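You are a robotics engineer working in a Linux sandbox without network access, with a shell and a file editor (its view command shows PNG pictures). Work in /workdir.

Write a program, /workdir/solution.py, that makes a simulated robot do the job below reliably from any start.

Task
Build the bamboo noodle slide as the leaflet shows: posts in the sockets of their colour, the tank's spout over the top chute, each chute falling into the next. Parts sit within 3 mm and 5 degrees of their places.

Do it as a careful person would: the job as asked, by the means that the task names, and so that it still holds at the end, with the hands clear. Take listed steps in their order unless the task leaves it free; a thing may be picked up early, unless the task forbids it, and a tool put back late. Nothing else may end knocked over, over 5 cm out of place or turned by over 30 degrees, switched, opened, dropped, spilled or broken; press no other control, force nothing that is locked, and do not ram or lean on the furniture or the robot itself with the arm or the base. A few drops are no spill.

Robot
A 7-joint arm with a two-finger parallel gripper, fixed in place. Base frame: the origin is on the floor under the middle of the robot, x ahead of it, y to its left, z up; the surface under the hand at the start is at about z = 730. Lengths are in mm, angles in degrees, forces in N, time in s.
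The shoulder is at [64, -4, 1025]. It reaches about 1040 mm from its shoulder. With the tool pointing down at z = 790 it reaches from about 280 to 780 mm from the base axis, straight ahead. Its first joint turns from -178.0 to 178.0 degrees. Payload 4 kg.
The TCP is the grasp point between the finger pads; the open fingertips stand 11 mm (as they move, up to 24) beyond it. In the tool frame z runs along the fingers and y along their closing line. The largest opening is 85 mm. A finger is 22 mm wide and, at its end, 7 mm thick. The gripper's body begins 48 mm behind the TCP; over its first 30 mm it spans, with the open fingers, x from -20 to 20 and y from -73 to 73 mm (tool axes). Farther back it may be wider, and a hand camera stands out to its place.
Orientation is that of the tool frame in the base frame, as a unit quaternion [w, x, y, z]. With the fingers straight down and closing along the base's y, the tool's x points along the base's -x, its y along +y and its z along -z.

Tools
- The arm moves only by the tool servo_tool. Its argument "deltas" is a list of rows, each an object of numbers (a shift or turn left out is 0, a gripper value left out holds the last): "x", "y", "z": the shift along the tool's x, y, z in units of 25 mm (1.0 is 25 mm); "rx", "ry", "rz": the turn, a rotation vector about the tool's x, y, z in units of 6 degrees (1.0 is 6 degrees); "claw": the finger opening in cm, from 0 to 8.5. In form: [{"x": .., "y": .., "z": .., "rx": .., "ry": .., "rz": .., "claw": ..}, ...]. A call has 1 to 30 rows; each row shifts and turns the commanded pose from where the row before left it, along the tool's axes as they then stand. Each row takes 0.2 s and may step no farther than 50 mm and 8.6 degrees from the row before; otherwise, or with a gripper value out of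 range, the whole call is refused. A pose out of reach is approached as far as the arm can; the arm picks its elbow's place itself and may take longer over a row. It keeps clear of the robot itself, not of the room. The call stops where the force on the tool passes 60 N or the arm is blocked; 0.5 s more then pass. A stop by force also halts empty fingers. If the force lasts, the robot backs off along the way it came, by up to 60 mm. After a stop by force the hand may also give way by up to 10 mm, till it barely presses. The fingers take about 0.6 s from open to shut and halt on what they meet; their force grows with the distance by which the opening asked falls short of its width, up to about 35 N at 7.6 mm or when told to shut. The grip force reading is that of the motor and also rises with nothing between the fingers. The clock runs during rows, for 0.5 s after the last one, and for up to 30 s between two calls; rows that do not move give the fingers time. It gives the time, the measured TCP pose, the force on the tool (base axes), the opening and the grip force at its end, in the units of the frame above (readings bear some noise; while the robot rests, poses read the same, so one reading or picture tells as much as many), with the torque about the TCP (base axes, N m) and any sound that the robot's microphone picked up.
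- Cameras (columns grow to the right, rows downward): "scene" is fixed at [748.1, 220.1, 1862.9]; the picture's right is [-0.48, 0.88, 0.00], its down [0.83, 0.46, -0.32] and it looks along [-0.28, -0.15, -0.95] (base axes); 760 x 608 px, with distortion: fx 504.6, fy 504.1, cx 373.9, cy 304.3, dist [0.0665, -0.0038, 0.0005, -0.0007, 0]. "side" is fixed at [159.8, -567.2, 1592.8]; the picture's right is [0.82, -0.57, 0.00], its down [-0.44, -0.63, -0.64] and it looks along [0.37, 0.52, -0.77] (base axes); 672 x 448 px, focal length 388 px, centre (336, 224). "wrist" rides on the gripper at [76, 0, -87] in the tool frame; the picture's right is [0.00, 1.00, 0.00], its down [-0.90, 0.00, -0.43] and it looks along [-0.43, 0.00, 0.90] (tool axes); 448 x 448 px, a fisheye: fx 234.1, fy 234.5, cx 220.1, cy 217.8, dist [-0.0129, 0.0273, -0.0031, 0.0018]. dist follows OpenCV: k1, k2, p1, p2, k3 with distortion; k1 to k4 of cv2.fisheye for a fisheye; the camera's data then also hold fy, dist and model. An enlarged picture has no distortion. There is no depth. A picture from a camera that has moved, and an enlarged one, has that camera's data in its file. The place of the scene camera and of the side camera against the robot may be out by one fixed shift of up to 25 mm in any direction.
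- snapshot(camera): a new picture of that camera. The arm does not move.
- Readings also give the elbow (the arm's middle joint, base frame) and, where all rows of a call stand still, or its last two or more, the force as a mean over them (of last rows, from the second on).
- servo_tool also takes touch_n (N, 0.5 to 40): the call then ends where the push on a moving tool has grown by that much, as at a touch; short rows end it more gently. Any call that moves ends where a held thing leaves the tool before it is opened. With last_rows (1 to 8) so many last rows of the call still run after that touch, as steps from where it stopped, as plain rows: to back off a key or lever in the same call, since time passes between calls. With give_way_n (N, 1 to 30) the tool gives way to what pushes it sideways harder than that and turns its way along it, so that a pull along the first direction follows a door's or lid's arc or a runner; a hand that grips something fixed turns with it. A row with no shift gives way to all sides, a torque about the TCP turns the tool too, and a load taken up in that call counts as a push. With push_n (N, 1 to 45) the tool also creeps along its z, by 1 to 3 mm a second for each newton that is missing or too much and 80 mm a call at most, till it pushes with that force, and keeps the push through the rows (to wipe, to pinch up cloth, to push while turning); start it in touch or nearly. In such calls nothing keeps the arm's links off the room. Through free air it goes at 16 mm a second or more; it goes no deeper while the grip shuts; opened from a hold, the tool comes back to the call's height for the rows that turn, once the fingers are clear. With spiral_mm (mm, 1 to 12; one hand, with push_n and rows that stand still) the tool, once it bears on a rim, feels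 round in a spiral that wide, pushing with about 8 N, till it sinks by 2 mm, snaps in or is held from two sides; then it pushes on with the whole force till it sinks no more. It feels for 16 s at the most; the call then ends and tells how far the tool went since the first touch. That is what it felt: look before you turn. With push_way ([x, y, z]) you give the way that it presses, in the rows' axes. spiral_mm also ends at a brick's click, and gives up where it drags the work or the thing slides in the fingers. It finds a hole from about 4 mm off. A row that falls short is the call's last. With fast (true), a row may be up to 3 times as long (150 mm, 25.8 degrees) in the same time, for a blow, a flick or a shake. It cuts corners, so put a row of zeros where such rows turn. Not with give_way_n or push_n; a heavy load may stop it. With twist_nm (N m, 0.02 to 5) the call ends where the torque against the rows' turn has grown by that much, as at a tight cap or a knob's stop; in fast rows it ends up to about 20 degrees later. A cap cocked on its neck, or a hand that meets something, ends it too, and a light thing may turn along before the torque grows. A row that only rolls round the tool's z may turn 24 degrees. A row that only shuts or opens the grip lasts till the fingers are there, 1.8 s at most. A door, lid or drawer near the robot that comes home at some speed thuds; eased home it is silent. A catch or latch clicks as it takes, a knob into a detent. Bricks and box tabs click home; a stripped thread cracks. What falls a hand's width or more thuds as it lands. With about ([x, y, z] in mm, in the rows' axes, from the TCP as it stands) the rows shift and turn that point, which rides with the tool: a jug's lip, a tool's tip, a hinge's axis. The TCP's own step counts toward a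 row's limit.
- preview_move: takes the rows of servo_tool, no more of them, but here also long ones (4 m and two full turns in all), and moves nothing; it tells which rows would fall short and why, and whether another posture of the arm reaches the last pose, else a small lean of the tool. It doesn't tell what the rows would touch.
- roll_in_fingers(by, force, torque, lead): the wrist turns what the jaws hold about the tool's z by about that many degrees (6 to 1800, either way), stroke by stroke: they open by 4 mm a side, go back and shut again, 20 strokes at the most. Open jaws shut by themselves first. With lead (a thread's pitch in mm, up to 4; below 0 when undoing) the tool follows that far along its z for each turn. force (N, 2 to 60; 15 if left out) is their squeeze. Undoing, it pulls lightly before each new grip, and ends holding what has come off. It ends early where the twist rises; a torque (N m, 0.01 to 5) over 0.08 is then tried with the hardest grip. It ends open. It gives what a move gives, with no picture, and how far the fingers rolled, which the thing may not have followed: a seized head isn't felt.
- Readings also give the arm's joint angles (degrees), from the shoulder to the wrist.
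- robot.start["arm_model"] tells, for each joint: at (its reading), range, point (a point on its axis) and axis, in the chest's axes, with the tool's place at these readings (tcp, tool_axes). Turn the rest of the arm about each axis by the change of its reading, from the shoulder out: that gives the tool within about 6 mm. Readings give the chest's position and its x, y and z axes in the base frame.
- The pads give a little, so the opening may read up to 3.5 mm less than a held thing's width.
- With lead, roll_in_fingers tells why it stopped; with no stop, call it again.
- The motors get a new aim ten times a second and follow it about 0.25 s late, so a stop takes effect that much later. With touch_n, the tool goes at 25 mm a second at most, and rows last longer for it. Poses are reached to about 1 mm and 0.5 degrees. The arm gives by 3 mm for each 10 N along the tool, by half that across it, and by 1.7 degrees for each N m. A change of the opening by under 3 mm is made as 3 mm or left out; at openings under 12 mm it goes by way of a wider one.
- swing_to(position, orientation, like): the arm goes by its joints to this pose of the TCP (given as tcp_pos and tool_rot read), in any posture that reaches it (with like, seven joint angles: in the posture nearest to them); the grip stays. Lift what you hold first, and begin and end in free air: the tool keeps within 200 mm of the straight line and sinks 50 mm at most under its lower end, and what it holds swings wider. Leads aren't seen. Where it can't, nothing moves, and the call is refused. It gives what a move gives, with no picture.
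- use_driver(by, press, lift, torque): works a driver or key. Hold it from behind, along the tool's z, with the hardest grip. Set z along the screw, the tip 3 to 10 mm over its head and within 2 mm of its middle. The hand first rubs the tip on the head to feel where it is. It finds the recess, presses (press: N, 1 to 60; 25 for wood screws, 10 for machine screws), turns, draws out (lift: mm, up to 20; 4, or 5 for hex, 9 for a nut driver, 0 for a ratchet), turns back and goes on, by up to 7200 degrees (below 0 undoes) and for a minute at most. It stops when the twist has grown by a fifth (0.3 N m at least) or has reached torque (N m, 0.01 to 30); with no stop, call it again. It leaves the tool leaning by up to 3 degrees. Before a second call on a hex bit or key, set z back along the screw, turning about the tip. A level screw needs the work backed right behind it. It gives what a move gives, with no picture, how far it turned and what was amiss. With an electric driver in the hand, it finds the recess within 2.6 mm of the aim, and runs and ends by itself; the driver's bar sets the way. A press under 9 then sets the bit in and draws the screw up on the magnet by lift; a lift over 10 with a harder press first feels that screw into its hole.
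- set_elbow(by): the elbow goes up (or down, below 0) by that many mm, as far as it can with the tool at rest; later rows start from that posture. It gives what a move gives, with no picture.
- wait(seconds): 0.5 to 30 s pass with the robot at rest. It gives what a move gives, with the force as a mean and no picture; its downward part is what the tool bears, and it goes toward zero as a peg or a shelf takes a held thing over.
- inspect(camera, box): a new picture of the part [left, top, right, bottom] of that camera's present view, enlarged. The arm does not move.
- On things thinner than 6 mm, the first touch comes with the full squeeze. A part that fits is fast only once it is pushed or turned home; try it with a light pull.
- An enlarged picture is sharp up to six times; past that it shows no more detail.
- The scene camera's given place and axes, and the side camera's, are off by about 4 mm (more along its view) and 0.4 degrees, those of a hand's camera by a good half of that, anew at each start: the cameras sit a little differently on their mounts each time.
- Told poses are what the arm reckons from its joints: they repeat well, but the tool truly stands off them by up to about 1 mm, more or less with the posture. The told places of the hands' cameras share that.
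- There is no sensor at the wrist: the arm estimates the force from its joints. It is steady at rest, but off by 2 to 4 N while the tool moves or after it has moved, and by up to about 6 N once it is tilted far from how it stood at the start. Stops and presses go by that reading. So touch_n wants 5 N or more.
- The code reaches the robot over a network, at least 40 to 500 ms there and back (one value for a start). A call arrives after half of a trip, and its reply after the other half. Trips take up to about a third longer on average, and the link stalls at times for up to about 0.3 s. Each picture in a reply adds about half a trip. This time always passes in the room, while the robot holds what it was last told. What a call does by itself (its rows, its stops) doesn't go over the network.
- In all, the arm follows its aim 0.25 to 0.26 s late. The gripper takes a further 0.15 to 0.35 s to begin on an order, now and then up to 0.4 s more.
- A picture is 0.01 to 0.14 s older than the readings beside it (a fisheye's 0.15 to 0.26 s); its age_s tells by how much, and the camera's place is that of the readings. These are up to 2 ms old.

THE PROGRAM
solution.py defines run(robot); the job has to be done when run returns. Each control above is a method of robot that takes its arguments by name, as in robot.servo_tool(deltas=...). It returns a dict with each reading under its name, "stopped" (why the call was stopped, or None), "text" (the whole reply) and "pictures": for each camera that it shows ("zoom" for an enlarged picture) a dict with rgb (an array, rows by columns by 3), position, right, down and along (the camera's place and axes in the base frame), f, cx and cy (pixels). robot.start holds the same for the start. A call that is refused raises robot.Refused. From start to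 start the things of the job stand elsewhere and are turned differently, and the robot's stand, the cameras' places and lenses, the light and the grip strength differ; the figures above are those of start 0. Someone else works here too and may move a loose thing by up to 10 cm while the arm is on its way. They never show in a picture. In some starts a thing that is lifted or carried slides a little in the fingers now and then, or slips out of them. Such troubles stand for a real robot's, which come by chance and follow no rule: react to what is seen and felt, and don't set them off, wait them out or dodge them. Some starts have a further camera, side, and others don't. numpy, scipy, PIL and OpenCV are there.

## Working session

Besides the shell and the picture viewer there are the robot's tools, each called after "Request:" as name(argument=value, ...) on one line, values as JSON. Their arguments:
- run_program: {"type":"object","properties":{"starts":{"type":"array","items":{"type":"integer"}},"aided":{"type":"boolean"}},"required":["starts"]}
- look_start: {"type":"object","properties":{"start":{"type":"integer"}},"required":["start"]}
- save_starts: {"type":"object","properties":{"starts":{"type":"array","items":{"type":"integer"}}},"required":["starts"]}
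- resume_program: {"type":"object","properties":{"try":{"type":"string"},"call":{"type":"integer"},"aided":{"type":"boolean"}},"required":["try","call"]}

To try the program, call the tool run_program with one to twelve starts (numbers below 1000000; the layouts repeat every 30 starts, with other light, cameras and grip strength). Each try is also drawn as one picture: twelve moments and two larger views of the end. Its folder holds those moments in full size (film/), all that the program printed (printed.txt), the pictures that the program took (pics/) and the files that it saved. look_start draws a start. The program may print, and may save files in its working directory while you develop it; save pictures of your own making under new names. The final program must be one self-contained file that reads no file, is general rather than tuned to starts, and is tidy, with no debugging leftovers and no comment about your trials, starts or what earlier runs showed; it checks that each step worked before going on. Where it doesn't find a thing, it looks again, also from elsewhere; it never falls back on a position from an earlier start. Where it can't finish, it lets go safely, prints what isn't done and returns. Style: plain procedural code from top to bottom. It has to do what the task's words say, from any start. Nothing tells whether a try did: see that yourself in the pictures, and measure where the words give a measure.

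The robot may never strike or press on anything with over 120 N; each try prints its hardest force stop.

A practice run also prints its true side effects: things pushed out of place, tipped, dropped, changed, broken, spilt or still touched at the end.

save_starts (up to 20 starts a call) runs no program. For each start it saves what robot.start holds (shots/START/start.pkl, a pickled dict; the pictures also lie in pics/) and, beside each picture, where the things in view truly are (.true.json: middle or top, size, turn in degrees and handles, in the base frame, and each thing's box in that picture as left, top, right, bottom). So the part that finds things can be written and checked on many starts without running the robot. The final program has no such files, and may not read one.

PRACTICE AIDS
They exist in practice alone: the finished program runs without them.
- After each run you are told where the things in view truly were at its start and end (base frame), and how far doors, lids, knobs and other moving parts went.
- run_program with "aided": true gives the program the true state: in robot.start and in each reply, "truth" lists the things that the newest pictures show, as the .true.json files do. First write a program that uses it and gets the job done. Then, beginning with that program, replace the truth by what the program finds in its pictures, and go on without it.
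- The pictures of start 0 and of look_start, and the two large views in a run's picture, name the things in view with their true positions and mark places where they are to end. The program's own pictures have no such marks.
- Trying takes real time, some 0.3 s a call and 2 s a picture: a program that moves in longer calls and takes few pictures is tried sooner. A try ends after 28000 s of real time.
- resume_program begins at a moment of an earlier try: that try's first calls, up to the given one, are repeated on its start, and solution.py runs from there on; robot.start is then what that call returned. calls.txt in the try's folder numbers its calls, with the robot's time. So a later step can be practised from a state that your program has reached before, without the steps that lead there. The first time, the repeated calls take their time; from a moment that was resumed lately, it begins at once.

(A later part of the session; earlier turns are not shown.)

```bash
cd /workdir; cat src/f_plan.py
```

```text
# ---------------------------------------------------------------- planning grasps and paths

APPROACH = 60  # the hand comes to a grasp, and leaves it, this far along its fingers
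SPARE = 13  # the fingers open this much wider than the thing
LIFT, NUDGE = 35, 40
EASY, HARD, DETOUR = 5, 12, 3  # costs of jobs
# Pitches of the hand on a thing: for one that stands, to stand up one that lies, and to move or turn that.
LEANS = (0, 12, -12, 24, -24, 36, -36, 48, -48)
STEEP = (45, -45, 60, -60, 75, -75)
FLAT = (90, -90, 105, -105, 120, -120, 135, -135)
# How deep each kind goes into, or over, what takes it.
DEPTH = {"cup": 5, "tub": 5, "sieve": 28, "chute": PEG, "tank": PEG, "lid": 7, "flag": 24, **dict.fromkeys(POSTS, 17.5)}


@lru_cache(None)
def grasps(kind):
    """The ways to hold a kind of thing, best first.

    Each has a cost, a width, the tool's pose on the thing, and a hinge: the frame on the thing with
    y along the closing line and x along the axis round which it may roll between the pads.
    A rough grasp only serves to move the thing about the table.
    """
    options = []

    def add(base, width, spins=(0,), rolls=(0,), pitches=LEANS, on_tool=(0, 0, 0), cost=0.0, axis=-90, rough=False):
        for spin, roll, pitch in product(spins, rolls, pitches):
            square = base @ turn("z", spin) @ turn("x", roll)
            options.append(SimpleNamespace(
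                cost=cost + abs(pitch + 3) / 8 + abs(roll) / 3, width=width, hinge=square @ turn("y", axis), rough=rough,
                pose=square @ turn("y", pitch) @ DOWN @ inv(shift(*on_tool))))

    if kind in POSTS:
        shoulder, shallow = POSTS[kind][0], (0, 0, fingertip(30) - 5.5)
        add(shift(z=max(shoulder - 12, 44)), 30, pitches=LEANS[:7])
        add(shift(z=min(shoulder - 12, shoulder / 2 + 25)), 30, pitches=STEEP, on_tool=shallow, cost=3)
        for height in np.linspace(20, shoulder - 20, 1 + shoulder // 45):
            add(shift(z=height), 30, pitches=FLAT, on_tool=shallow, cost=abs(height - shoulder / 2) / 20, rough=True)
    elif kind == "cup":
        add(shift(z=36), 54)
        add(shift(z=36), 54, pitches=STEEP, on_tool=(0, 0, 5), cost=1)
        add(shift(z=20), 51, pitches=FLAT, on_tool=(0, 0, 12), rough=True)
    elif kind == "tub":
        add(shift(0, 47.5, 42), 5, (0, 180), pitches=LEANS[:5], axis=0)
    elif kind == "sieve":  # only by the flange: a deeper pinch squeezes it out
        add(shift(0, 45.5, 27), 10, (0, 180), pitches=(0,), on_tool=(0, 0, fingertip(10)), axis=0)
    elif kind == "chute":
        for x in 0, -25, 25:
            add(CHUTE_RIM @ shift(x), 46, (0, 180), (0, 10, -10), on_tool=(0, 0, -3), cost=abs(x) / 12, axis=0)
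            for roll, pitch in product((25, -25, 35, -35, 45, -45), LEANS[:5]):  # by one wall, on a chord of the pipe
                inner, depth = 19.5 * np.cos(np.radians(roll)), 19.5 * np.sin(np.radians(abs(roll)))
                on_tool = 0, np.sign(roll) * (23.2 + inner) / 2, fingertip(8) - depth + abs(pitch) / 5
                add(CHUTE_RIM @ shift(x), 23.2 - inner, (0, 180), (roll,), (pitch,), on_tool, abs(x) / 12, axis=0, rough=True)
        add(shift(-50, 0, 10), 34, (90, -90), pitches=(135, -135), on_tool=(0, 0, fingertip(34) - 5.5), rough=True)
    elif kind == "tank":
        off_spout = [spin + side for spin in (0, 15, -15, 30, -30, 45, -45) for side in (0, 180)]
        add(shift(z=46), 54, off_spout)
        add(shift(z=48), 54, range(0, 360, 15), pitches=STEEP, on_tool=(0, 0, 10), cost=2)
        add(shift(z=20), 54, off_spout, pitches=FLAT, on_tool=(0, 0, 12), rough=True)
    elif kind == "lid":
        for pitch in LEANS[:7]:
            add(shift(z=14.5 + abs(pitch) / 4), 17.5, pitches=(pitch,), on_tool=(0, 0, fingertip(17.5) - abs(pitch) / 12))
    elif kind == "flag":  # by a corner of the pads, between the socket and the cloth, square to the table when it lies
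        fine = [(45, -pitch) for pitch in (35, 40, 45, 50, 55, 60, 75, 90)]
        rough = [*product((45,), (45, 60, 75, 90)), *product((25,), FLAT[2:]), (178.6, 90), (178.6, -90)]
        for spin, (height, pitch) in product((82, -82), fine + rough):
            side = np.sign(pitch)
            corner = 11 * side * np.sign(90.5 - abs(pitch)), 0, fingertip(12)
            add(shift(z=height), 12, (spin + 90 + 90 * side,), pitches=(pitch,), rough=(height, pitch) in rough,
                on_tool=apply(turn("y", -pitch - 180), np.array([4.5 * side, 0, 0])) + corner,
                cost=abs(height - 45) / 10 - abs(pitch) / 8)
    elif kind == "flag tip":
        for spin, pitch in product(range(0, 360, 15), (0, 6, -6, 12, -12)):
            over_cloth = 20 < spin % 180 < 160
            add(shift(z=155.3 + abs(pitch) / 5 if over_cloth else 149), 12, (spin,), pitches=(pitch,),
                on_tool=(0, 0, fingertip(12)), cost=2 * over_cloth)
    aloft = shift(z=2 * TABLE)
    points = apply(aloft, model(kind.split()[0]).cloud)
    options = [option for option in options if box_distance(points, aloft @ option.pose, hand_boxes(option.width + SPARE)) > 1.5]
    return sorted(options, key=lambda option: option.cost)


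def obstacles(cell, without=None):
    return np.vstack([apply(part.pose, model(part.kind).cloud) for part in cell.things if part is not without])


def box_distance(points, pose, boxes):
    """How near the points and the table come to boxes that ride on the pose; 40 mm at the most."""
    local = apply(inv(pose), points)
    local = local[((local > boxes[:, 0].min(0) - 40) & (local < boxes[:, 1].max(0) + 40)).all(1), None]
    outside = np.maximum(boxes[:, 0] - local, local - boxes[:, 1])
    distances = norm(outside.clip(0), axis=2) + outside.max(2).clip(None, 0)
    return min(distances.min(initial=40), pose[2, 3] + (boxes * pose[2, :3]).min(1).sum(1).min() - TABLE + 4)


def clearance(points, tool, gap, sweep=0):
    """How near the points come to the hand, swept back along its fingers, and to the forearm."""
    boxes = hand_boxes(gap)
    boxes[:, 0, 2] -= sweep
    j1, j2 = joints_at(tool)[:2]
    elbow = (shift(*SHOULDER) @ turn("z", j1) @ turn("y", j2) @ shift(z=UPPER_ARM))[:3, 3]
    wrist = tool[:3, 3] - HAND * tool[:3, 2]
    high = points[points[:, 2] > min(wrist[2], elbow[2]) - 100] - wrist
    off_forearm = high - (high @ unit(elbow - wrist)).clip(0, FOREARM)[:, None] * unit(elbow - wrist)
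    return min(box_distance(points, tool, boxes), norm(off_forearm, axis=1).min(initial=100) - 55)


def best_stand(points, part_pose, grasp, yaws, rise):
    """The best tool pose for a grasp on a thing that may be taken as turned by any of the yaws, with its cost."""
    options = []
    for yaw, cost in yaws.items():
        tool = part_pose @ turn("z", yaw) @ grasp.pose
        room = tool[2, 2] < 0.1 and min(map(joint_room, (tool, shift(z=rise) @ tool, tool @ shift(z=-APPROACH))))
        if room > 0:
            options.append((cost + max(0, 12 - room) / 3 + abs(joints_at(tool)[5]) / 150, yaw, tool))
    best = np.inf, None
    for cost, _, tool in sorted(options, key=lambda option: option[:2]):
        if cost < best[0]:
            gap = grasp.width + SPARE
            clear = min(clearance(points, tool, gap, APPROACH), clearance(points, shift(z=rise) @ tool, grasp.width))
            if clear > 1.5 and cost + max(0, 30 / clear - 2) < best[0]:
                best = cost + max(0, 30 / clear - 2), tool
    return best


def yaws_for(kind, pose):
    """The turns about its own axis with which a part may be handled, and what each costs."""
    yaws = range(-180, 180, 15)
    if kind == "flag" and pose[2, 2] > 0.9:  # it can be turned once it stands in its socket
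        return {yaw: abs(yaw) / 90 for yaw in yaws}
    return dict.fromkeys(yaws if kind in ROUND else (0,), 0)


def covered(points, kind, pose):
    """Whether something is in the way of lifting a part from this pose."""
    return any(model(kind).tree.query(apply(inv(shift(z=DEPTH[kind] + rise) @ pose), points), distance_upper_bound=2)[0].min() < 2
               for rise in (10, 25, 40))


def takes(points, part, rough):
    """Each grasp, with the cost and the tool's pose for taking the part where it is."""
    if not covered(points, part.kind, part.pose):
        yaws = yaws_for(part.kind, part.pose) if part.kind in ROUND else {0: 0}
        for grasp in grasps(part.kind):
            if rough or not grasp.rough:
                yield grasp, *best_stand(points, part.pose, grasp, yaws, LIFT)


def plan(cell, part, goal, options=None):
    """The best grasp that serves both to take the part and to set it at the goal; its cost is endless if there is none."""
    points, rise = obstacles(cell, part), DEPTH[part.kind] + LIFT
    best = SimpleNamespace(cost=np.inf)
    for grasp, cost, take in [] if covered(points, part.kind, goal) else options or takes(points, part, False):
        if grasp.cost >= best.cost:
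            break
        if grasp.cost + cost < best.cost:
            cost += grasp.cost + best_stand(points, goal, grasp, yaws_for(part.kind, goal), rise)[0]
            if cost < best.cost:
                best = SimpleNamespace(cost=cost, part=part, grasp=grasp, take=take, goal=goal)
    return best


def free_places(cell, part, rest):
    """Poses in which the part could lie on the table among the others, those near and easy to reach first."""
    shape, others = model(part.kind), cKDTree(obstacles(cell, part)[:, :2])
    lying = resting(part.kind, shift(*-apply(rest, shape.middle)) @ rest)
    yaws = (0,) if part.kind in ROUND and abs(rest[2, 2]) > 0.9 else range(0, 360, 30)
    places = []
    for x, y, yaw in product(range(300, 750, 60), range(-540, 650, 60), yaws):
        pose = shift(x, y) @ turn("z", yaw) @ lying
        outline_xy = apply(pose, shape.cloud[::10])[:, :2]
        room = others.query(outline_xy)[0].min()
        if room > 45 and beyond_table(cell, outline_xy) < 0:
            way = norm(middle(part)[:2] - [x, y])
            places.append((abs(np.hypot(x - SHOULDER[0], y) - 520) + way / 4 - min(room, 130), pose))
    return [pose for _, pose in sorted(places, key=lambda place: place[0])]


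def plan_aside(cell, part, goal=None, may_lie=True):
    """The best job that moves the part to a free place, from which the goal, if any, is to be had.

    A fallen part is stood up, or else laid on its side where it can be stood up next.
    """
    start, best = part.pose, SimpleNamespace(cost=np.inf)
    options = [option for option in takes(obstacles(cell, part), part, True) if option[1] < np.inf]
    standing = max(rests(part.kind, False), key=lambda rest: rest[2, :3] @ start[2, :3])
    sides = [rest for rest in rests(part.kind, True) if abs(rest[2, 2]) < 0.5 < 1 - start[2, 2] and part.kind != "flag"]
    for rest in [standing] + sorted(sides, key=lambda rest: -rest[2, :3] @ start[2, :3]) * may_lie:
        if not options or best.cost < np.inf:
            break
        least = min(grasp.cost + cost for grasp, cost, _ in options)
        for count, pose in enumerate(free_places(cell, part, rest)[:120 if rest is standing and may_lie else 24]):
            job = plan(cell, part, pose, options)
            if job.cost < best.cost and goal is not None:
                part.pose = pose
                job.cost += (plan(cell, part, goal) if rest is standing else plan_aside(cell, part, goal, False)).cost
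                part.pose = start
            best = min(best, job, key=lambda option: option.cost)
            if best.cost < least + EASY + count * (0.25 if rest is standing and may_lie else 4):
                break
    return best


def plan_step(cell, kind, goal):
    """The next job toward a goal: straight there if that is easy, else by way of the table or past a neighbour."""
    loose = [part for part in cell.things if part.step is None and part.kind in DEPTH]
    parts = [part for part in loose if part.kind == kind]
    if not parts:
        raise RuntimeError(f"no {kind} is to be seen")
    best = min((plan(cell, part, goal) for part in parts), key=lambda job: job.cost)
    for part, other in product(parts, loose):
        if best.cost > HARD and other is not part and norm(middle(other) - middle(part)) < 200:
            cell.things = [each for each in cell.things if each is not other]
            later = plan(cell, part, goal).cost + DETOUR
            cell.things.append(other)
            if later < best.cost:
                job = plan_aside(cell, other)
                job.cost += later
                best = min(best, job, key=lambda option: option.cost)
    for part in parts:
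        if best.cost > HARD + DETOUR:
            job = plan_aside(cell, part, goal)
            job.cost += DETOUR
            best = min(best, job, key=lambda option: option.cost)
    return best


def plan_nudge(cell, part):
    """The start and the end of the push with shut fingers that leaves a hemmed-in part the most room, if any does."""
    points, own = obstacles(cell, part), apply(part.pose, model(part.kind).cloud)
    floor, top = own[:, 2].min(), own[:, 2].max()
    around = cKDTree(points[points[:, 2] > floor + 3])
    best = around.query(own[::5])[0].min() + 8, None
    for aside, heading, height in product((0, 0.4, -0.4), range(0, 360, 30), (4, BOARD_TOP + 3)):
        ahead = shift(*middle(part)[:2], floor + height) @ turn("z", heading) @ shift(y=aside * model(part.kind).radius)
        rooms = [around.query(own[::5] + ahead[:3, 0] * length)[0].min() for length in np.linspace(10, NUDGE, 4)]
        for spin in range(0, 360, 90) if rooms[-1] > best[0] and min(rooms) > 3 and floor + height < top - 5 else ():
            line = [ahead @ shift(x, 0, fingertip(0)) @ turn("z", spin) @ DOWN for x in range(-150, 60, 3)]
            touch = next((k for k, tool in enumerate(line) if clearance(own, tool, 0, APPROACH) < 3), 0)
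            poses = line[touch - 1:touch + 1 + NUDGE // 3]
            if touch and all(joint_room(tool) > 3 and clearance(points, tool, 0, APPROACH) > 2 for tool in poses):
                best = rooms[-1] + 5, (poses[0], poses[-1])
                break
    return best[1]


def plan_twist(cell, flag, degrees):
    """A grasp on the standing flag's tip with which it can be turned by as much of the angle as possible."""
    points = obstacles(cell, flag)
    for stroke in sorted({np.clip(degrees, -most, most) for most in (90, 70, 50, 30)}, key=abs, reverse=True):
        for grasp in grasps("flag tip"):
            poses = [flag.pose @ turn("z", share * stroke) @ grasp.pose for share in np.linspace(0, 1, 7)]
            if (min(map(joint_room, poses)) > 8 and abs(joints_at(poses[0])[5] - joints_at(poses[-1])[5]) < 150
                    and all(clearance(points, pose, grasp.width + SPARE, APPROACH) > 6 for pose in poses)):
                return grasp, stroke
    raise RuntimeError("the flag can't be turned")


def leg_clearance(cell, points, leg):
    """The least clearance of the hand and its load along a leg; below zero where the arm can't follow."""
    least = 40
    for tool in [leg(0)] + steps(leg, 25):
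        least = min(least, clearance(points, tool, cell.gap) if joint_room(tool) > -3 else -50)
        if cell.held:
            shape = model(cell.held.kind)
            to_box = box_distance(points, tool @ cell.grip, np.array([[shape.low, shape.high]]))
            if to_box < 15:
                to_box = max(to_box, shape.tree.query(apply(inv(tool @ cell.grip), points), distance_upper_bound=20)[0].min() - 5)
            least = min(least, to_box)
        if least < -5:
            break
    return least


def raised(tool, height):
    """The pose at another height, drawn toward the shoulder as far as reach demands."""
    inward = unit(np.r_[SHOULDER[:2] - (tool[:2, 3] - HAND * tool[:2, 2]), 0])
    poses = [shift(*inward * pull) @ shift(z=height - tool[2, 3]) @ tool for pull in range(0, 200, 10)]
    return next((pose for pose in poses if joint_room(pose) > 0), poses[0])


def way_up(cell, points, tool, height):
    """Poses from the tool's pose up to a height, with a step aside first where that is clearer, and whether they are clear."""
    wanted, best = min(12, leg_clearance(cell, points, straight(tool, tool)) - 1), (-np.inf, None)
    for x, y in [(0, 0)] + [(30 * np.cos(a), 30 * np.sin(a)) for a in np.radians(np.arange(0, 360, 45))]:
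        poses = [tool, shift(x, y) @ tool, raised(shift(x, y) @ tool, height)]
        clear = min(leg_clearance(cell, points, straight(a, b)) for a, b in zip(poses, poses[1:]))
        best = max(best, (clear, poses), key=lambda option: option[0])
        if clear >= wanted:
            break
    return best[1], best[0] >= min(wanted, 2)


def route(cell, goal):
    """The lowest clear way to a pose: the poses up, and the poses down after a swing across."""
    points, best = obstacles(cell, cell.held), (0, None, None)
    tops = [apply(part.pose, model(part.kind).cloud)[:, 2].max() for part in cell.things
            if part.step is None and part.kind != "leaflet" and part is not cell.held]
    drop = -apply(goal @ cell.grip, model(cell.held.kind).cloud)[:, 2].min() + goal[2, 3] if cell.held else 0
    for height in np.arange(max(cell.aim[2, 3], goal[2, 3], max(tops) + max(drop, 40) + 20), 1290, 35):
        across = leg_clearance(cell, points, by_joints(raised(cell.aim, height), raised(goal, height)))
        if across > best[0]:
            (up, clear_up), (down, clear_down) = (way_up(cell, points, pose, height) for pose in (cell.aim, goal))
            if clear_up and clear_down:
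                best = across, up, down[::-1]
        if best[0] >= 35:
            break
    if best[0] == 0:
        raise RuntimeError("there is no clear way for the arm")
    return best[1:]
```

```bash
cd /workdir; cat src/g_look.py
```

```text
# ---------------------------------------------------------------- going and looking

SURVEY = [(azimuth, 430) for azimuth in (-60, -32, -2, 30, 62)] + [(azimuth, 690) for azimuth in (48, 25, 3, -19, -41)]
SURVEY_HEIGHT = 520
THERE = 0.25  # the least score of a thing that hasn't moved
SLID = 6  # a shift in the fingers, in mm or degrees, that calls for a new plan


def check_grip(cell):
    if cell.held and cell.gap < cell.grasp.width / 2:
        part, cell.held = cell.held, None
        cell.things = [other for other in cell.things if other is not part]
        raise RuntimeError(f"the {part.kind} has slipped out")


def check_arrival(cell, arrived):
    if not arrived:
        pause(cell, 1)
        check_grip(cell)
        raise RuntimeError("the hand met something")


def go(cell, pose, step=40):
    """Move straight through free air."""
    if max(apart(cell.aim, pose)) > 0.2:
        check_arrival(cell, move(cell, pose, step))


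def cross(cell, pose):
    """Go by the joints, in pieces short enough for the arm to swing."""
    leg, pieces = by_joints(cell.aim, pose), 1 + int(abs(joints_at(pose) - joints_at(cell.aim))[:3].max() / 55)
    for share in np.arange(1, pieces + 1) / pieces:
        try:
            check_arrival(cell, swing(cell, leg(share)))
        except cell.robot.Refused:
            check_arrival(cell, follow(cell, steps(by_joints(cell.aim, leg(share)), 40)))


def look(cell, points=None):
    """A view of the hand camera, enlarged about the points or else as wide as it goes."""
    pause(cell)
    check_grip(cell)
    if cell.held:
        cell.held.pose = cell.tool @ cell.grip
    lens, centre, half = cell.robot.start["pictures"]["wrist"], np.full(2, 224), 160
    if points is not None:
        local = apply(inv(cell.tool @ CAMERA), points)
        pixels = unit(local[:, :2]) * np.arctan2(norm(local[:, :2], axis=1), local[:, 2])[:, None] * lens["f"]
        pixels = np.clip(pixels + [lens["cx"], lens["cy"]], [60, 45], [388, 330])
        half = np.clip(np.ptp(pixels, axis=0).max() / 2 + 15, 45, 140)
        centre = np.clip((pixels.min(0) + pixels.max(0)) / 2, np.array([50, 35]) + half, 398 - half)
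    box = np.r_[centre - half, centre + half].round().astype(int).tolist()
    return as_view(cell.robot.inspect(camera="wrist", box=box)["pictures"]["zoom"], cell.tool, cell.gap)


def points_of(part):
    return apply(part.pose, model(part.kind).cloud[::3])


def on_table(part):
    return points_of(part)[:, 2].min() < TABLE + 3


def refit(cell, part, views, doubt=6.0):
    """Fit a thing that rests on the table or on other things."""
    spins = 1e-4 if part.kind in ROUND and abs(part.pose[2, 2]) > 0.9 else 1
    starts = [part.pose]
    if on_table(part):
        if part.kind in ("cup", "tank") and abs(part.pose[2, 2]) > 0.9:  # its outline is much the same upside down
            starts.append(resting(part.kind, part.pose @ turn("x", 180)))
            return fit_from(cell, part, views, [(pose, ON_TABLE * [1, 1, 1, 1, 1, spins]) for pose in starts])
        return fit(cell, part, views, ON_TABLE * [1, 1, 1, 1, 1, spins], doubt=doubt)
    if part.kind == "flag":  # it has play in its socket
        starts += [part.pose @ turn("z", way) @ turn("y", 3) @ turn("z", spin - way)
                   for way in range(0, 360, 60) for spin in (0, 12, -12)]
    return fit_from(cell, part, views, [(pose, (3, 3, 1, 2, 2, 3 * spins)) for pose in starts])


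def sight_held(cell):
    """Look at the part in the fingers, where it may have slid along the pads, swung or rolled.

    Gives the view, and the larger of the distance and the angle by which the part has shifted.
    """
    part, hinge = cell.held, cell.grasp.hinge
    points = apply(cell.tool @ cell.grip, model(part.kind).cloud)
    view = look(cell, np.vstack([points, points - [0, 0, 15]]))
    square = cell.tool @ inv(cell.grasp.pose) @ hinge
    slip = inv(square) @ part.pose @ hinge
    pitch, _, roll = Rotation.from_matrix(slip[:3, :3]).as_euler("YZX", degrees=True)
    down = unit(-square[2, :3] * [1, 0, 1])

    def slid(drop, aside, swung):
        place = slip[:3, 3] * [1, 0, 1] + drop * down + aside * np.cross(down, [0, 1, 0])
        return square @ shift(*place) @ turn("y", pitch + swung) @ turn("x", roll) @ inv(hinge)

    starts = [(slid(*way), (4, 0.6, 4, 5, 4, 0.2)) for way in product((0, 12, 24, 36), (0, -12, 12), (0, -15, 15, -30, 30))]
    fit_from(cell, part, [view], [(slid(0, 0, 0), (1.2, 0.6, 1.2, 1.5, 1.2, 0.2))] + starts, hinge)
    if part.score < THERE:
        part.pose = slid(0, 0, 0)
    cell.grip = inv(cell.tool) @ part.pose
    return view, max(apart(slid(0, 0, 0) @ hinge, part.pose @ hinge))


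def unseen(part):
    return part.score < THERE and part.edges > 30


def check_around(cell, view, place):
    """Make sure that the loose things near a place are where they were."""
    for part in cell.things:
        if part.step is None and part is not cell.held and norm((points_of(part) - place)[:, :2], axis=1).min() < 180:
            before = part.pose
            refit(cell, part, [view])
            part.pose = before
            if unseen(part):
                raise RuntimeError(f"the {part.kind} isn't where it was")


def travel(cell, goal, check=True):
    """Go to a pose, up, across and down unless it is near, with a look at what stands there before going down.

    Tells whether it got there: it stays up if its load has shifted in the fingers.
    """
    distance, degrees = apart(cell.aim, goal)
    down = [goal]
    if distance > 130 or degrees > 25 or leg_clearance(cell, obstacles(cell, cell.held), straight(cell.aim, goal)) < 5:
        up, (top, *down) = route(cell, goal)
        for pose in up:
            go(cell, pose)
        cross(cell, top)
        if check:
            if cell.held and sight_held(cell)[1] > SLID:
                return False
            check_around(cell, look(cell), goal[:3, 3])
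    for pose in down:
        go(cell, pose)
    return True


def calibrate(cell):
    """Find how the camera sits on its mount, from views of the board with the hand turned round."""
    centre, views = middle(cell.board), []
    azimuth = angle(centre[1], centre[0] - SHOULDER[0])
    for height, rolls in (280, (-120, 0, 120)), (110, (120, 0, -120)):
        for roll in rolls:
            pose = shift(*centre[:2], TABLE + BOARD_TOP + height) @ turn("z", azimuth + 180 + roll) @ DOWN
            leg = by_joints(cell.aim, pose)
            if leg_clearance(cell, obstacles(cell), leg) > 25 and apart(cell.aim, pose)[0] < 250:
                cross(cell, pose)
            elif joint_room(pose) > 0 and clearance(obstacles(cell), pose, cell.gap) > 25:
                travel(cell, pose, False)
            else:
                continue
            views.append(look(cell, apply(cell.board.pose, model("board").cloud)))
    for doubt in 8, 3:
        fit(cell, cell.board, views, doubt=doubt, mount_spread=np.array([3, 3, 3, 0.4, 0.4, 0.4]))


def rise(cell, height):
    for pose in way_up(cell, obstacles(cell), cell.aim, height)[0] if cell.things else [raised(cell.aim, height)]:
        go(cell, pose)


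def survey_views(cell, spots):
    """Views straight down on the table from high above everything."""
    poses = [looking_down(*spot, SURVEY_HEIGHT) for spot in spots]
    rise(cell, max(poses[0][2, 3], cell.aim[2, 3]))
    set_gap(cell, 85)
    views = []
    for pose in poses:
        cross(cell, pose)
        views.append(look(cell, apply(pose @ CAMERA, np.array([[-250, -250, 520], [250, 250, 520]]))))
    return views


def misfit(part, seat):
    """How far a part is from its seat, as a share of what is allowed. Heights are seen less well than places."""
    offset, centre = inv(seat) @ part.pose, model(part.kind).middle * [0, 0, 1]
    tilt = angle(norm(offset[:2, 2]), offset[2, 2]) if part.kind in ROUND else apart(seat, part.pose)[1]
    most = 1.8 if part.kind == "tub" else 4.5  # a tub with one side on its ring leans but little
    return max(norm((apply(offset, centre) - centre) / [3, 3, 4]), tilt / most)


def check_built(cell, views):
    """Count parts that are seen to be off their seats, and all that rests on them, as loose again."""
    for number, step in enumerate(STEPS):
        part, seat = placed(cell, number), cell.board.pose @ step.pose
        if not part:
            continue
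        part.pose = seat
        if part.kind in ROUND and any(number in STEPS[other.step].on for other in cell.things if other.step):
            continue  # what it carries tells more about it
        yaws, spin = ((0,), 1e-3) if part.kind in ROUND else ((0, *range(-170, 180, 20)), 10)
        fit_from(cell, part, views, [(seat @ turn("z", yaw), (3, 3, 1, 2, 2, spin)) for yaw in yaws])
        if part.edges < 80 or part.score > THERE and misfit(part, seat) < 1.5:
            part.pose = seat
            if all(placed(cell, below) for below in step.on):
                continue
        elif part.score < THERE:
            cell.things = [other for other in cell.things if other is not part]
        part.step = None


def find_board(cell, views):
    """Make sure of the board's place; what is built goes with it."""
    if cell.board and refit(cell, cell.board, views) > FOUND:
        return True
    known, cell.things = [part for part in cell.things if part is not cell.board], []
    lost, first = search(cell, ["board"], views, 1), not cell.board
    cell.board = cell.board if lost else cell.things[0]
    cell.things = known + [cell.board] * bool(cell.board)
    if first and not lost:
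        calibrate(cell)
    return not lost


def survey(cell):
    """Look the whole table over: keep what is still where it was, and search for the rest."""
    views, found = [], False
    for spots in SURVEY, [(azimuth + 11, radius + 50) for azimuth, radius in SURVEY]:
        views += survey_views(cell, spots)
        found = find_board(cell, views)
        if found:
            cell.things = [part for part in cell.things if part is cell.board or part.step is not None or refit(cell, part, views) > FOUND]
            check_built(cell, views)
            missing = ["board", "leaflet"] + [step.kind for step in STEPS]
            for part in cell.things:
                missing.remove(part.kind)
            missing = search(cell, missing, views, fallen=cell.table is not None)
            missing = search(cell, missing, views, 15, True)
            for level in 8, BOARD_TOP + 5, BOARD_TOP + 25:
                missing = search(cell, [kind for kind in missing if kind in DEPTH], views, 8, True, level)
            if not missing:
                break
    if not found:
        raise RuntimeError("the board isn't to be seen")
    if cell.table is None:  # the table reaches at least as far as the things on it
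        cell.table = ConvexHull(obstacles(cell)[:, :2]).equations
```

```bash
cd /workdir; cat src/h_task.py; cat src/dev_hooks.py src/dev_exp.py
```

```text
# ---------------------------------------------------------------- taking and placing

def close_in(cell, part, grasp):
    """Go to the part, look at it again, go down over it and shut the fingers."""
    set_gap(cell, grasp.width + SPARE)
    travel(cell, part.pose @ grasp.pose @ shift(z=-APPROACH))
    before = part.pose
    if refit(cell, part, [look(cell, points_of(part))], doubt=8) < 0.3 or apart(before, part.pose)[0] > 8:
        raise RuntimeError(f"the {part.kind} isn't where it was")
    tool = part.pose @ grasp.pose
    go(cell, tool @ shift(z=-30), 15)
    pause(cell)
    if not move(cell, tool, 5, touch_n=8) and apart(cell.tool, tool)[0] > 2:
        go(cell, tool @ shift(z=-APPROACH), 15)
        raise RuntimeError(f"the hand met something at the {part.kind}")
    if part.kind == "sieve":  # a hard first touch may flick it away
        set_gap(cell, grasp.width - 3)
    set_gap(cell, 0)
    cell.held, cell.grasp, cell.grip = part, grasp, inv(cell.tool) @ part.pose
    if abs(cell.gap - grasp.width) > 4:
        release(cell, part.pose)
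        raise RuntimeError(f"the grip on the {part.kind} is wrong")


def release(cell, pose):
    """Open the fingers and draw them back from the part, which is left at the pose."""
    cell.held.pose, cell.held = pose, None
    set_gap(cell, max(cell.gap, cell.grasp.width) + SPARE)
    go(cell, cell.aim @ shift(z=-APPROACH), 15)


def lower(cell, goal, depth):
    """Bring the held part down to the goal by touch. Gives how far above it the part stops."""
    tool = goal @ inv(cell.grip)
    go(cell, shift(z=cell.aim[2, 3] - tool[2, 3]) @ tool, 15)
    for height, step in (depth + 18, 5), (-3.5, 3), (-14, 3):
        free = move(cell, shift(z=height) @ tool, step, touch_n=12)
        if not free or height < 0 and cell.tool[2, 3] - tool[2, 3] > height + 1.5:
            break
        pause(cell)
    if depth and 2.5 < cell.tool[2, 3] - tool[2, 3] < depth + 6:  # it has met a rim, so feel round for the way in
        note(cell, cell.robot.servo_tool(deltas=[{}] * 3, push_n=14, spiral_mm=4, push_way=(-cell.tool[2, :3]).tolist()))
    pause(cell)
    check_grip(cell)
    return cell.tool[2, 3] - tool[2, 3]


def take(cell, job):
    """Lift the job's part. If it slides as it is lifted off the table, it is put back."""
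    part = job.part
    part.pose = job.take @ inv(job.grasp.pose)
    close_in(cell, part, job.grasp)
    start, lying = part.pose, on_table(part)
    go(cell, shift(z=LIFT + (0 if lying else DEPTH[part.kind])) @ cell.aim, 12)
    if (sight_held(cell)[1] > 2 * SLID or unseen(part)) and lying:
        lower(cell, start, 0)
        release(cell, start)
        raise RuntimeError(f"the {part.kind} has slid in the fingers")


def sight_seat(cell, step, views):
    """The pose that a step's part is to have, by the board and by the parts that are to carry it."""
    level, seat = cell.board.pose, cell.board.pose @ step.pose
    fit(cell, cell.board, views, np.array([3, 3, 0.5, 0.05, 0.05, 0.3]), shift(*seat[:3, 3]))
    board, cell.board.pose = cell.board.pose, level
    if cell.board.edges < 60:
        board = level
    elif cell.board.score < THERE:
        raise RuntimeError("the board isn't where it was")
    offsets = []
    for number in step.on:
        support, top = placed(cell, number), np.array([0, 0, model(STEPS[number].kind).high[2]])
        support.pose = board @ STEPS[number].pose
        expected = apply(support.pose, top)
        fit(cell, support, views, np.array([3, 3, 0.5, 0.3, 0.3, 0.001 if support.kind in ROUND else 2]), shift(*expected))
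        if support.edges > 40:
            if support.score < THERE:
                raise RuntimeError(f"the {support.kind} isn't in its place")
            offsets.append(apply(support.pose, top) - expected)
    return shift(*np.mean(offsets or [np.zeros(3)], 0)) @ board @ step.pose


def vantage(cell, tool):
    """A clear pose beside this one, from which the camera sees past the held part."""
    points, side = obstacles(cell, cell.held), unit(tool[:3, 1] * [1, 1, 0])
    ahead = np.cross(side, [0, 0, -1])
    poses = [shift(*side * aside + ahead * back) @ tool for back in (-45, 0) for aside in (60, -60, 35, -35, 0)]
    enough = min(15, leg_clearance(cell, points, straight(tool, tool)) - 3)
    return max(poses, key=lambda pose: min(leg_clearance(cell, points, straight(pose, tool)), enough) + min(joint_room(pose), 3))


def stand_for(cell, goal):
    """The cost and the tool's pose with which the part, as it is held now, can be set at the goal."""
    kind, grasp = cell.held.kind, SimpleNamespace(pose=inv(cell.grip), width=cell.grasp.width)
    return best_stand(obstacles(cell, cell.held), goal, grasp, yaws_for(kind, goal), DEPTH[kind] + LIFT)


def put(cell, goal, step=None):
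    """Set the held part down at the goal: the seat of a step, or a place on the table. Gives where it should be then."""
    part = cell.held
    depth = DEPTH[part.kind] if step else 0
    for _ in range(4):
        tool = stand_for(cell, goal)[1]
        if tool is None:
            raise RuntimeError(f"the {part.kind} is held too awry")
        seat = tool @ cell.grip
        if not travel(cell, vantage(cell, shift(z=depth + LIFT) @ tool) if step else shift(z=APPROACH) @ tool):
            continue
        view, shifted = sight_held(cell)
        if shifted > SLID:
            continue
        if step and unseen(part):
            raise RuntimeError(f"the {part.kind} isn't where it was in the fingers")
        if step:
            views = [view, look(cell, apply(goal, model(part.kind).cloud * [1.3, 1.3, 0]))]
            seat = sight_seat(cell, step, views) @ inv(goal) @ seat
        if -8 < lower(cell, seat, depth) < max(4, depth / 2) or not step:
            release(cell, cell.tool @ cell.grip if step else seat)
            return seat
        go(cell, shift(z=depth + LIFT) @ seat @ inv(cell.grip), 10)
    raise RuntimeError(f"the {part.kind} doesn't go in")


def put_aside(cell):
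    """Set the held part down at a free place."""
    pause(cell)
    check_grip(cell)
    part, upward = cell.held, (cell.tool @ cell.grip)[2, :3]
    for rest in sorted(rests(part.kind, True), key=lambda rest: -rest[2, :3] @ upward):
        for pose in free_places(cell, part, rest):
            if stand_for(cell, pose)[0] < HARD:
                put(cell, pose)
                return
    raise RuntimeError(f"there is no place for the {part.kind}")


def check_seen(cell, part):
    if refit(cell, part, [look(cell, points_of(part))]) < THERE:
        raise RuntimeError(f"the {part.kind} isn't where it was put")


def nudge(cell, kind):
    """Push a part that can't be taken where it lies a little way into the open."""
    for part in [part for part in cell.things if part.kind == kind and part.step is None]:
        poses = plan_nudge(cell, part)
        if poses:
            set_gap(cell, 0)
            travel(cell, poses[0] @ shift(z=-APPROACH))
            if move(cell, poses[0], 5, touch_n=8):
                move(cell, poses[1], 3, touch_n=8)
            go(cell, cell.aim @ shift(z=-APPROACH), 15)
            return


def trim_flag(cell, flag, goal):
    """Turn the flag in its socket by its tip, stroke by stroke, till it stands upright and points the right way.

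    Its foot is pushed toward the cloth's side of the socket, where the wall keeps it from leaning over.
    """
    propped = shift(-2, 0, 160) @ turn("y", -3.5) @ shift(z=-160)
    proppings = 0
    for _ in range(9):
        offset = inv(flag.pose) @ goal
        degrees = angle(offset[1, 0], offset[0, 0])
        proppings += abs(degrees) < 2.5
        if abs(degrees) < 2.5 and (misfit(flag, goal) < 0.8 or proppings > 3):
            return
        grasp, stroke = plan_twist(cell, flag, degrees)
        close_in(cell, flag, grasp)
        poses = steps(lambda share: goal @ turn("z", share * stroke - degrees) @ inv(cell.grip), 10)
        poses.append(poses[-1] @ cell.grip @ propped @ inv(cell.grip))
        follow(cell, poses)
        release(cell, goal @ turn("z", stroke - degrees))
        check_seen(cell, flag)
    raise RuntimeError("the flag doesn't stay turned")


def do_step(cell, number):
    """Do the next job toward a step, and mark its part once that is seen to sit right."""
    step = STEPS[number]
    goal = cell.board.pose @ step.pose
    near = [part for part in cell.things if part.kind == step.kind and part.step is None and apart(part.pose, goal)[0] < 5]
    if near and step.kind == "flag":
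        trim_flag(cell, near[0], goal)
        near[0].step = number
    elif near and misfit(near[0], goal) < 0.8:
        near[0].step = number
    else:
        job = plan_step(cell, step.kind, goal)
        if job.cost == np.inf:
            nudge(cell, step.kind)
            raise RuntimeError(f"the {step.kind} can't be taken to its place from where it was")
        take(cell, job)
        seat = put(cell, job.goal, step if job.goal is goal else None)
        check_seen(cell, job.part)
        if job.goal is goal and step.kind != "flag":
            if misfit(job.part, seat) > 1:
                raise RuntimeError(f"the {step.kind} doesn't sit right")
            job.part.step = number


def give_up(cell):
    """Set down what is held, wherever the hand is if need be, and draw the hand clear."""
    try:
        if cell.held:
            move(cell, shift(z=TABLE - cell.aim[2, 3]) @ cell.aim, 5, touch_n=8)
            release(cell, cell.tool @ cell.grip)
        rise(cell, max(cell.aim[2, 3], TABLE + 400))
    except (RuntimeError, cell.robot.Refused) as trouble:
        print(f"The hand isn't clear: {trouble}.")
    print("Not done:", ", ".join(f"{STEPS[number].kind} (step {number + 1})" for number in open_steps(cell)) or "the last check")


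def run(robot):
    cell = SimpleNamespace(robot=robot, things=[], board=None, table=None, mount=np.eye(4), held=None, grip=None)
    note(cell, robot.start)
    cell.aim = cell.tool
    build(cell, True)


def build(cell, unsure):
    troubles = []
    for _ in range(80):
        try:
            if cell.held:
                put_aside(cell)
            if unsure or not open_steps(cell):
                survey(cell)
            if not open_steps(cell):
                print("The noodle slide is built.")
                return
            unsure = False
            do_step(cell, open_steps(cell)[0])
        except (RuntimeError, cell.robot.Refused) as trouble:
            print(f"Looking again, since {trouble}.")
            unsure = True
            troubles.append((len(open_steps(cell)), str(trouble)))
            if len(troubles) == 20 or troubles.count(troubles[-1]) == 4:
                break
    give_up(cell)


# ---- development hooks
import time, pickle, sys, traceback
np.set_printoptions(precision=2, suppress=True, linewidth=200)
DEV = SimpleNamespace(quiet=0, looks=[], truth=None, calls=0, clock=0, t0=time.time(), cell=None)
_KIND={'noodle slide board':'board','short bamboo post':'red','medium bamboo post':'yellow','long bamboo post':'blue','tank bamboo post':'white','bamboo chute':'chute','bamboo water tank':'tank','tank lid':'lid','catch tub':'tub','bamboo sieve':'sieve','dipping cup':'cup'}
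_print=print
def log(*a):
    with open('log.txt','a') as f: _print(f'[{DEV.calls} {DEV.clock:.0f}s]', *a, file=f)
def print(*a,**k): log('PRINT',*a); _print(f'[{DEV.calls}]',*a,**k)
def _state(cell):
    return dict(things=[(p.kind,p.pose,p.step) for p in cell.things], mount=cell.mount, tool=cell.tool, gap=cell.gap,
                held=next((i for i,p in enumerate(cell.things) if p is cell.held),None), grip=getattr(cell,'grip',None),
                extra={k:v for k,v in vars(cell).items() if k in ('grasp','table')}, calls=DEV.calls)
class _Robot:
    def __init__(s, r): s.r=r; s.start=r.start; s.Refused=r.Refused
    def __getattr__(s, n):
        f=getattr(s.r,n)
        def call(**k):
            DEV.calls+=1
            try: r=f(**k)
            except s.Refused as e:
                log('REFUSED',n,e); raise
            DEV.clock=r.get('clock',DEV.clock) or DEV.clock
            if r.get('truth'): DEV.truth=r['truth']
            if r.get('stopped'): log('  stop',n,r['stopped'][:48],r.get('force'),r.get('tcp_pos'))
            t=r.get('text','')
            with open('trace.txt','a') as o: _print(DEV.calls,n,r.get('tcp_pos'),r.get('force'),r.get('finger_gap'),r.get('grip_force'),r.get('joint angles'),k.get('box',''),file=o)
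            if 'spiral_mm' in k: log('  SPIRAL',' | '.join(t.splitlines()[:2])[:330],r.get('force'),r.get('tcp_pos'))
            for l in t.splitlines():
                if 'sound' in l.lower() or 'heard' in l.lower(): log('  SOUND',l)
            return r
        return call
def _wrap(name, before=None, after=None, quiet=False):
    f=globals()[name]
    def g(*a, **k):
        x=before(*a, **k) if before else None
        DEV.quiet+=quiet
        try: r=f(*a, **k)
        finally: DEV.quiet-=quiet
        if after: after(r, x, *a, **k)
        return r
    globals()[name]=g
def _after_fit(r, before, cell, part, views, *a, **k):
    if DEV.quiet: return
    c=shift(*apply(before,model(part.kind).middle))
    d=to_vector(inv(c)@part.pose@inv(before)@c)
    log(f'   fit {part.kind} {r:.2f} n{part.edges} d',d,'at',part.pose[:3,3])
def _after_look(r, x, cell, *a, **k):
    DEV.looks.append(_state(cell)); pickle.dump(DEV.looks,open('looks.pkl','wb'))
def _before_step(cell, number):
    log('==== STEP',number,STEPS[number].kind, f'real {time.time()-DEV.t0:.0f}')
    pickle.dump(_state(cell),open(f'state_{DEV.calls}.pkl','wb'))
def _after_survey(r,x,cell,*a,**k):
    log('mount',to_vector(cell.mount))
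    for p in cell.things: log('  ',p.kind,p.step,round(p.score,2),p.pose[:3,3],round(angle(p.pose[1,0],p.pose[0,0])),round(p.pose[2,2],2))
def _before_take(cell,job):
    log('take',job.part.kind,job.part.pose[:3,3],'cost',round(job.cost,1),'tilt',round(np.degrees(np.arccos(-job.take[2,2]))),'joints',joints_at(job.take).round(0),'goal',job.goal[:3,3],'w',round(job.grasp.width,1))
_wrap('fit', lambda cell,part,*a,**k: part.pose, _after_fit)
def _after_from(r, x, cell, part, views, starts, *a):
    if DEV.quiet: return
    starts=[starts[0][0]]; c=shift(*apply(starts[0],model(part.kind).middle))
    log(f'   fits {part.kind} {r:.2f} n{part.edges} d',to_vector(inv(c)@part.pose@inv(starts[0])@c),'at',part.pose[:3,3])
_wrap('fit_from', after=_after_from, quiet=True)
_wrap('sight_held', after=lambda r,x,cell: log('  slip',round(r[1],1),round(cell.held.score,2),to_vector(inv(cell.grasp.hinge)@cell.grasp.pose@cell.grip@cell.grasp.hinge)[:5],cell.gap))
_wrap('search', after=lambda r,x,*a,**k: log('search missing',r), quiet=True)
_wrap('look', after=_after_look)
_wrap('do_step', _before_step)
_wrap('survey', after=_after_survey)
_wrap('take', _before_take)
_wrap('close_in', after=lambda r,x,cell,part,grasp: log('  gripped',cell.gap,'off',to_vector(inv(part.pose@grasp.pose)@cell.tool),'j3',cell.elbow_turn))
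_wrap('lower', after=lambda r,x,cell,goal,*a: log('  lowered',round(r,2),'off',to_vector(inv(goal@inv(cell.grip))@cell.tool),'force',cell.force,'j3',cell.elbow_turn))
_wrap('misfit', after=lambda r,x,part,seat: log('  misfit',round(r,2),to_vector(inv(seat)@part.pose)))
_wrap('plan_step', lambda *a: time.time(), lambda r,t,*a: log('planned in',round(time.time()-t,1)))
_wrap('plan_twist', after=lambda r,x,cell,flag,d: log('twist',round(d,1),r[1],'tilt',round(np.degrees(np.arccos(-r[0].pose[2,2])))))
_wrap('plan_nudge', after=lambda r,x,cell,part: log('NUDGE',part.kind,r and (r[0][:3,3],r[1][:3,3])))
_wrap('put_aside', lambda *a: log('PUT ASIDE'))
_run=run
def run(robot):
    try: _run(_Robot(robot))
    except Exception: traceback.print_exc(file=sys.stdout)
    log('END', f'real {time.time()-DEV.t0:.0f}')

def build(cell, unsure, _build=build):
    rng = np.random.default_rng(int(abs(cell.robot.start['tcp_pos'][0]) * 10) + SEED)
    skip, todo = set(), {n for n in range(len(STEPS)) if rng.random() < CHANCE.get(STEPS[n].kind, 0.4)}
    _open, _take = open_steps, take
    globals()['open_steps'] = lambda cell: [n for n in _open(cell) if n not in skip]
    def dropping(cell, job):
        _take(cell, job)
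        n = open_steps(cell)[0]
        if n in todo and job.part.kind == STEPS[n].kind:
            todo.remove(n)
            h = rng.uniform(0, 150)
            up = way_up(cell, obstacles(cell, cell.held), cell.aim, cell.aim[2, 3] + h)[0]
            for pose in up: go(cell, pose)
            log('DROP', job.part.kind, round(h + LIFT), cell.tool[:3, 3]); print('DROP', job.part.kind)
            note(cell, cell.robot.servo_tool(deltas=[{'claw': cell.gap / 10 + 0.4, 'rx': rng.uniform(-.5, .5), 'ry': rng.uniform(-.5, .5), 'z': -0.5}, {'z': -0.8}, {'z': -0.8}, {}, {}]))
            pause(cell, 1); set_gap(cell, 0); pause(cell, 1)
    globals()['take'] = dropping
    _give = give_up
    def giving(cell):
        _give(cell)
        n = open_steps(cell)[0]
        skip.add(n)
        for k, s in enumerate(STEPS):
            if skip & set(s.on): skip.add(k)
        log('SKIP', sorted(skip))
        if open_steps(cell): _build(cell, True)
    globals()['give_up'] = giving
    _build(cell, unsure)
SEED, CHANCE = 0, {'flag': 0.7, 'tank': 0.7, 'lid': 0.7, 'chute': 0.45, 'cup': 0.5, 'tub': 0.5, 'sieve': 0.5, 'red': 0.3, 'yellow': 0.3, 'blue': 0.3}
```

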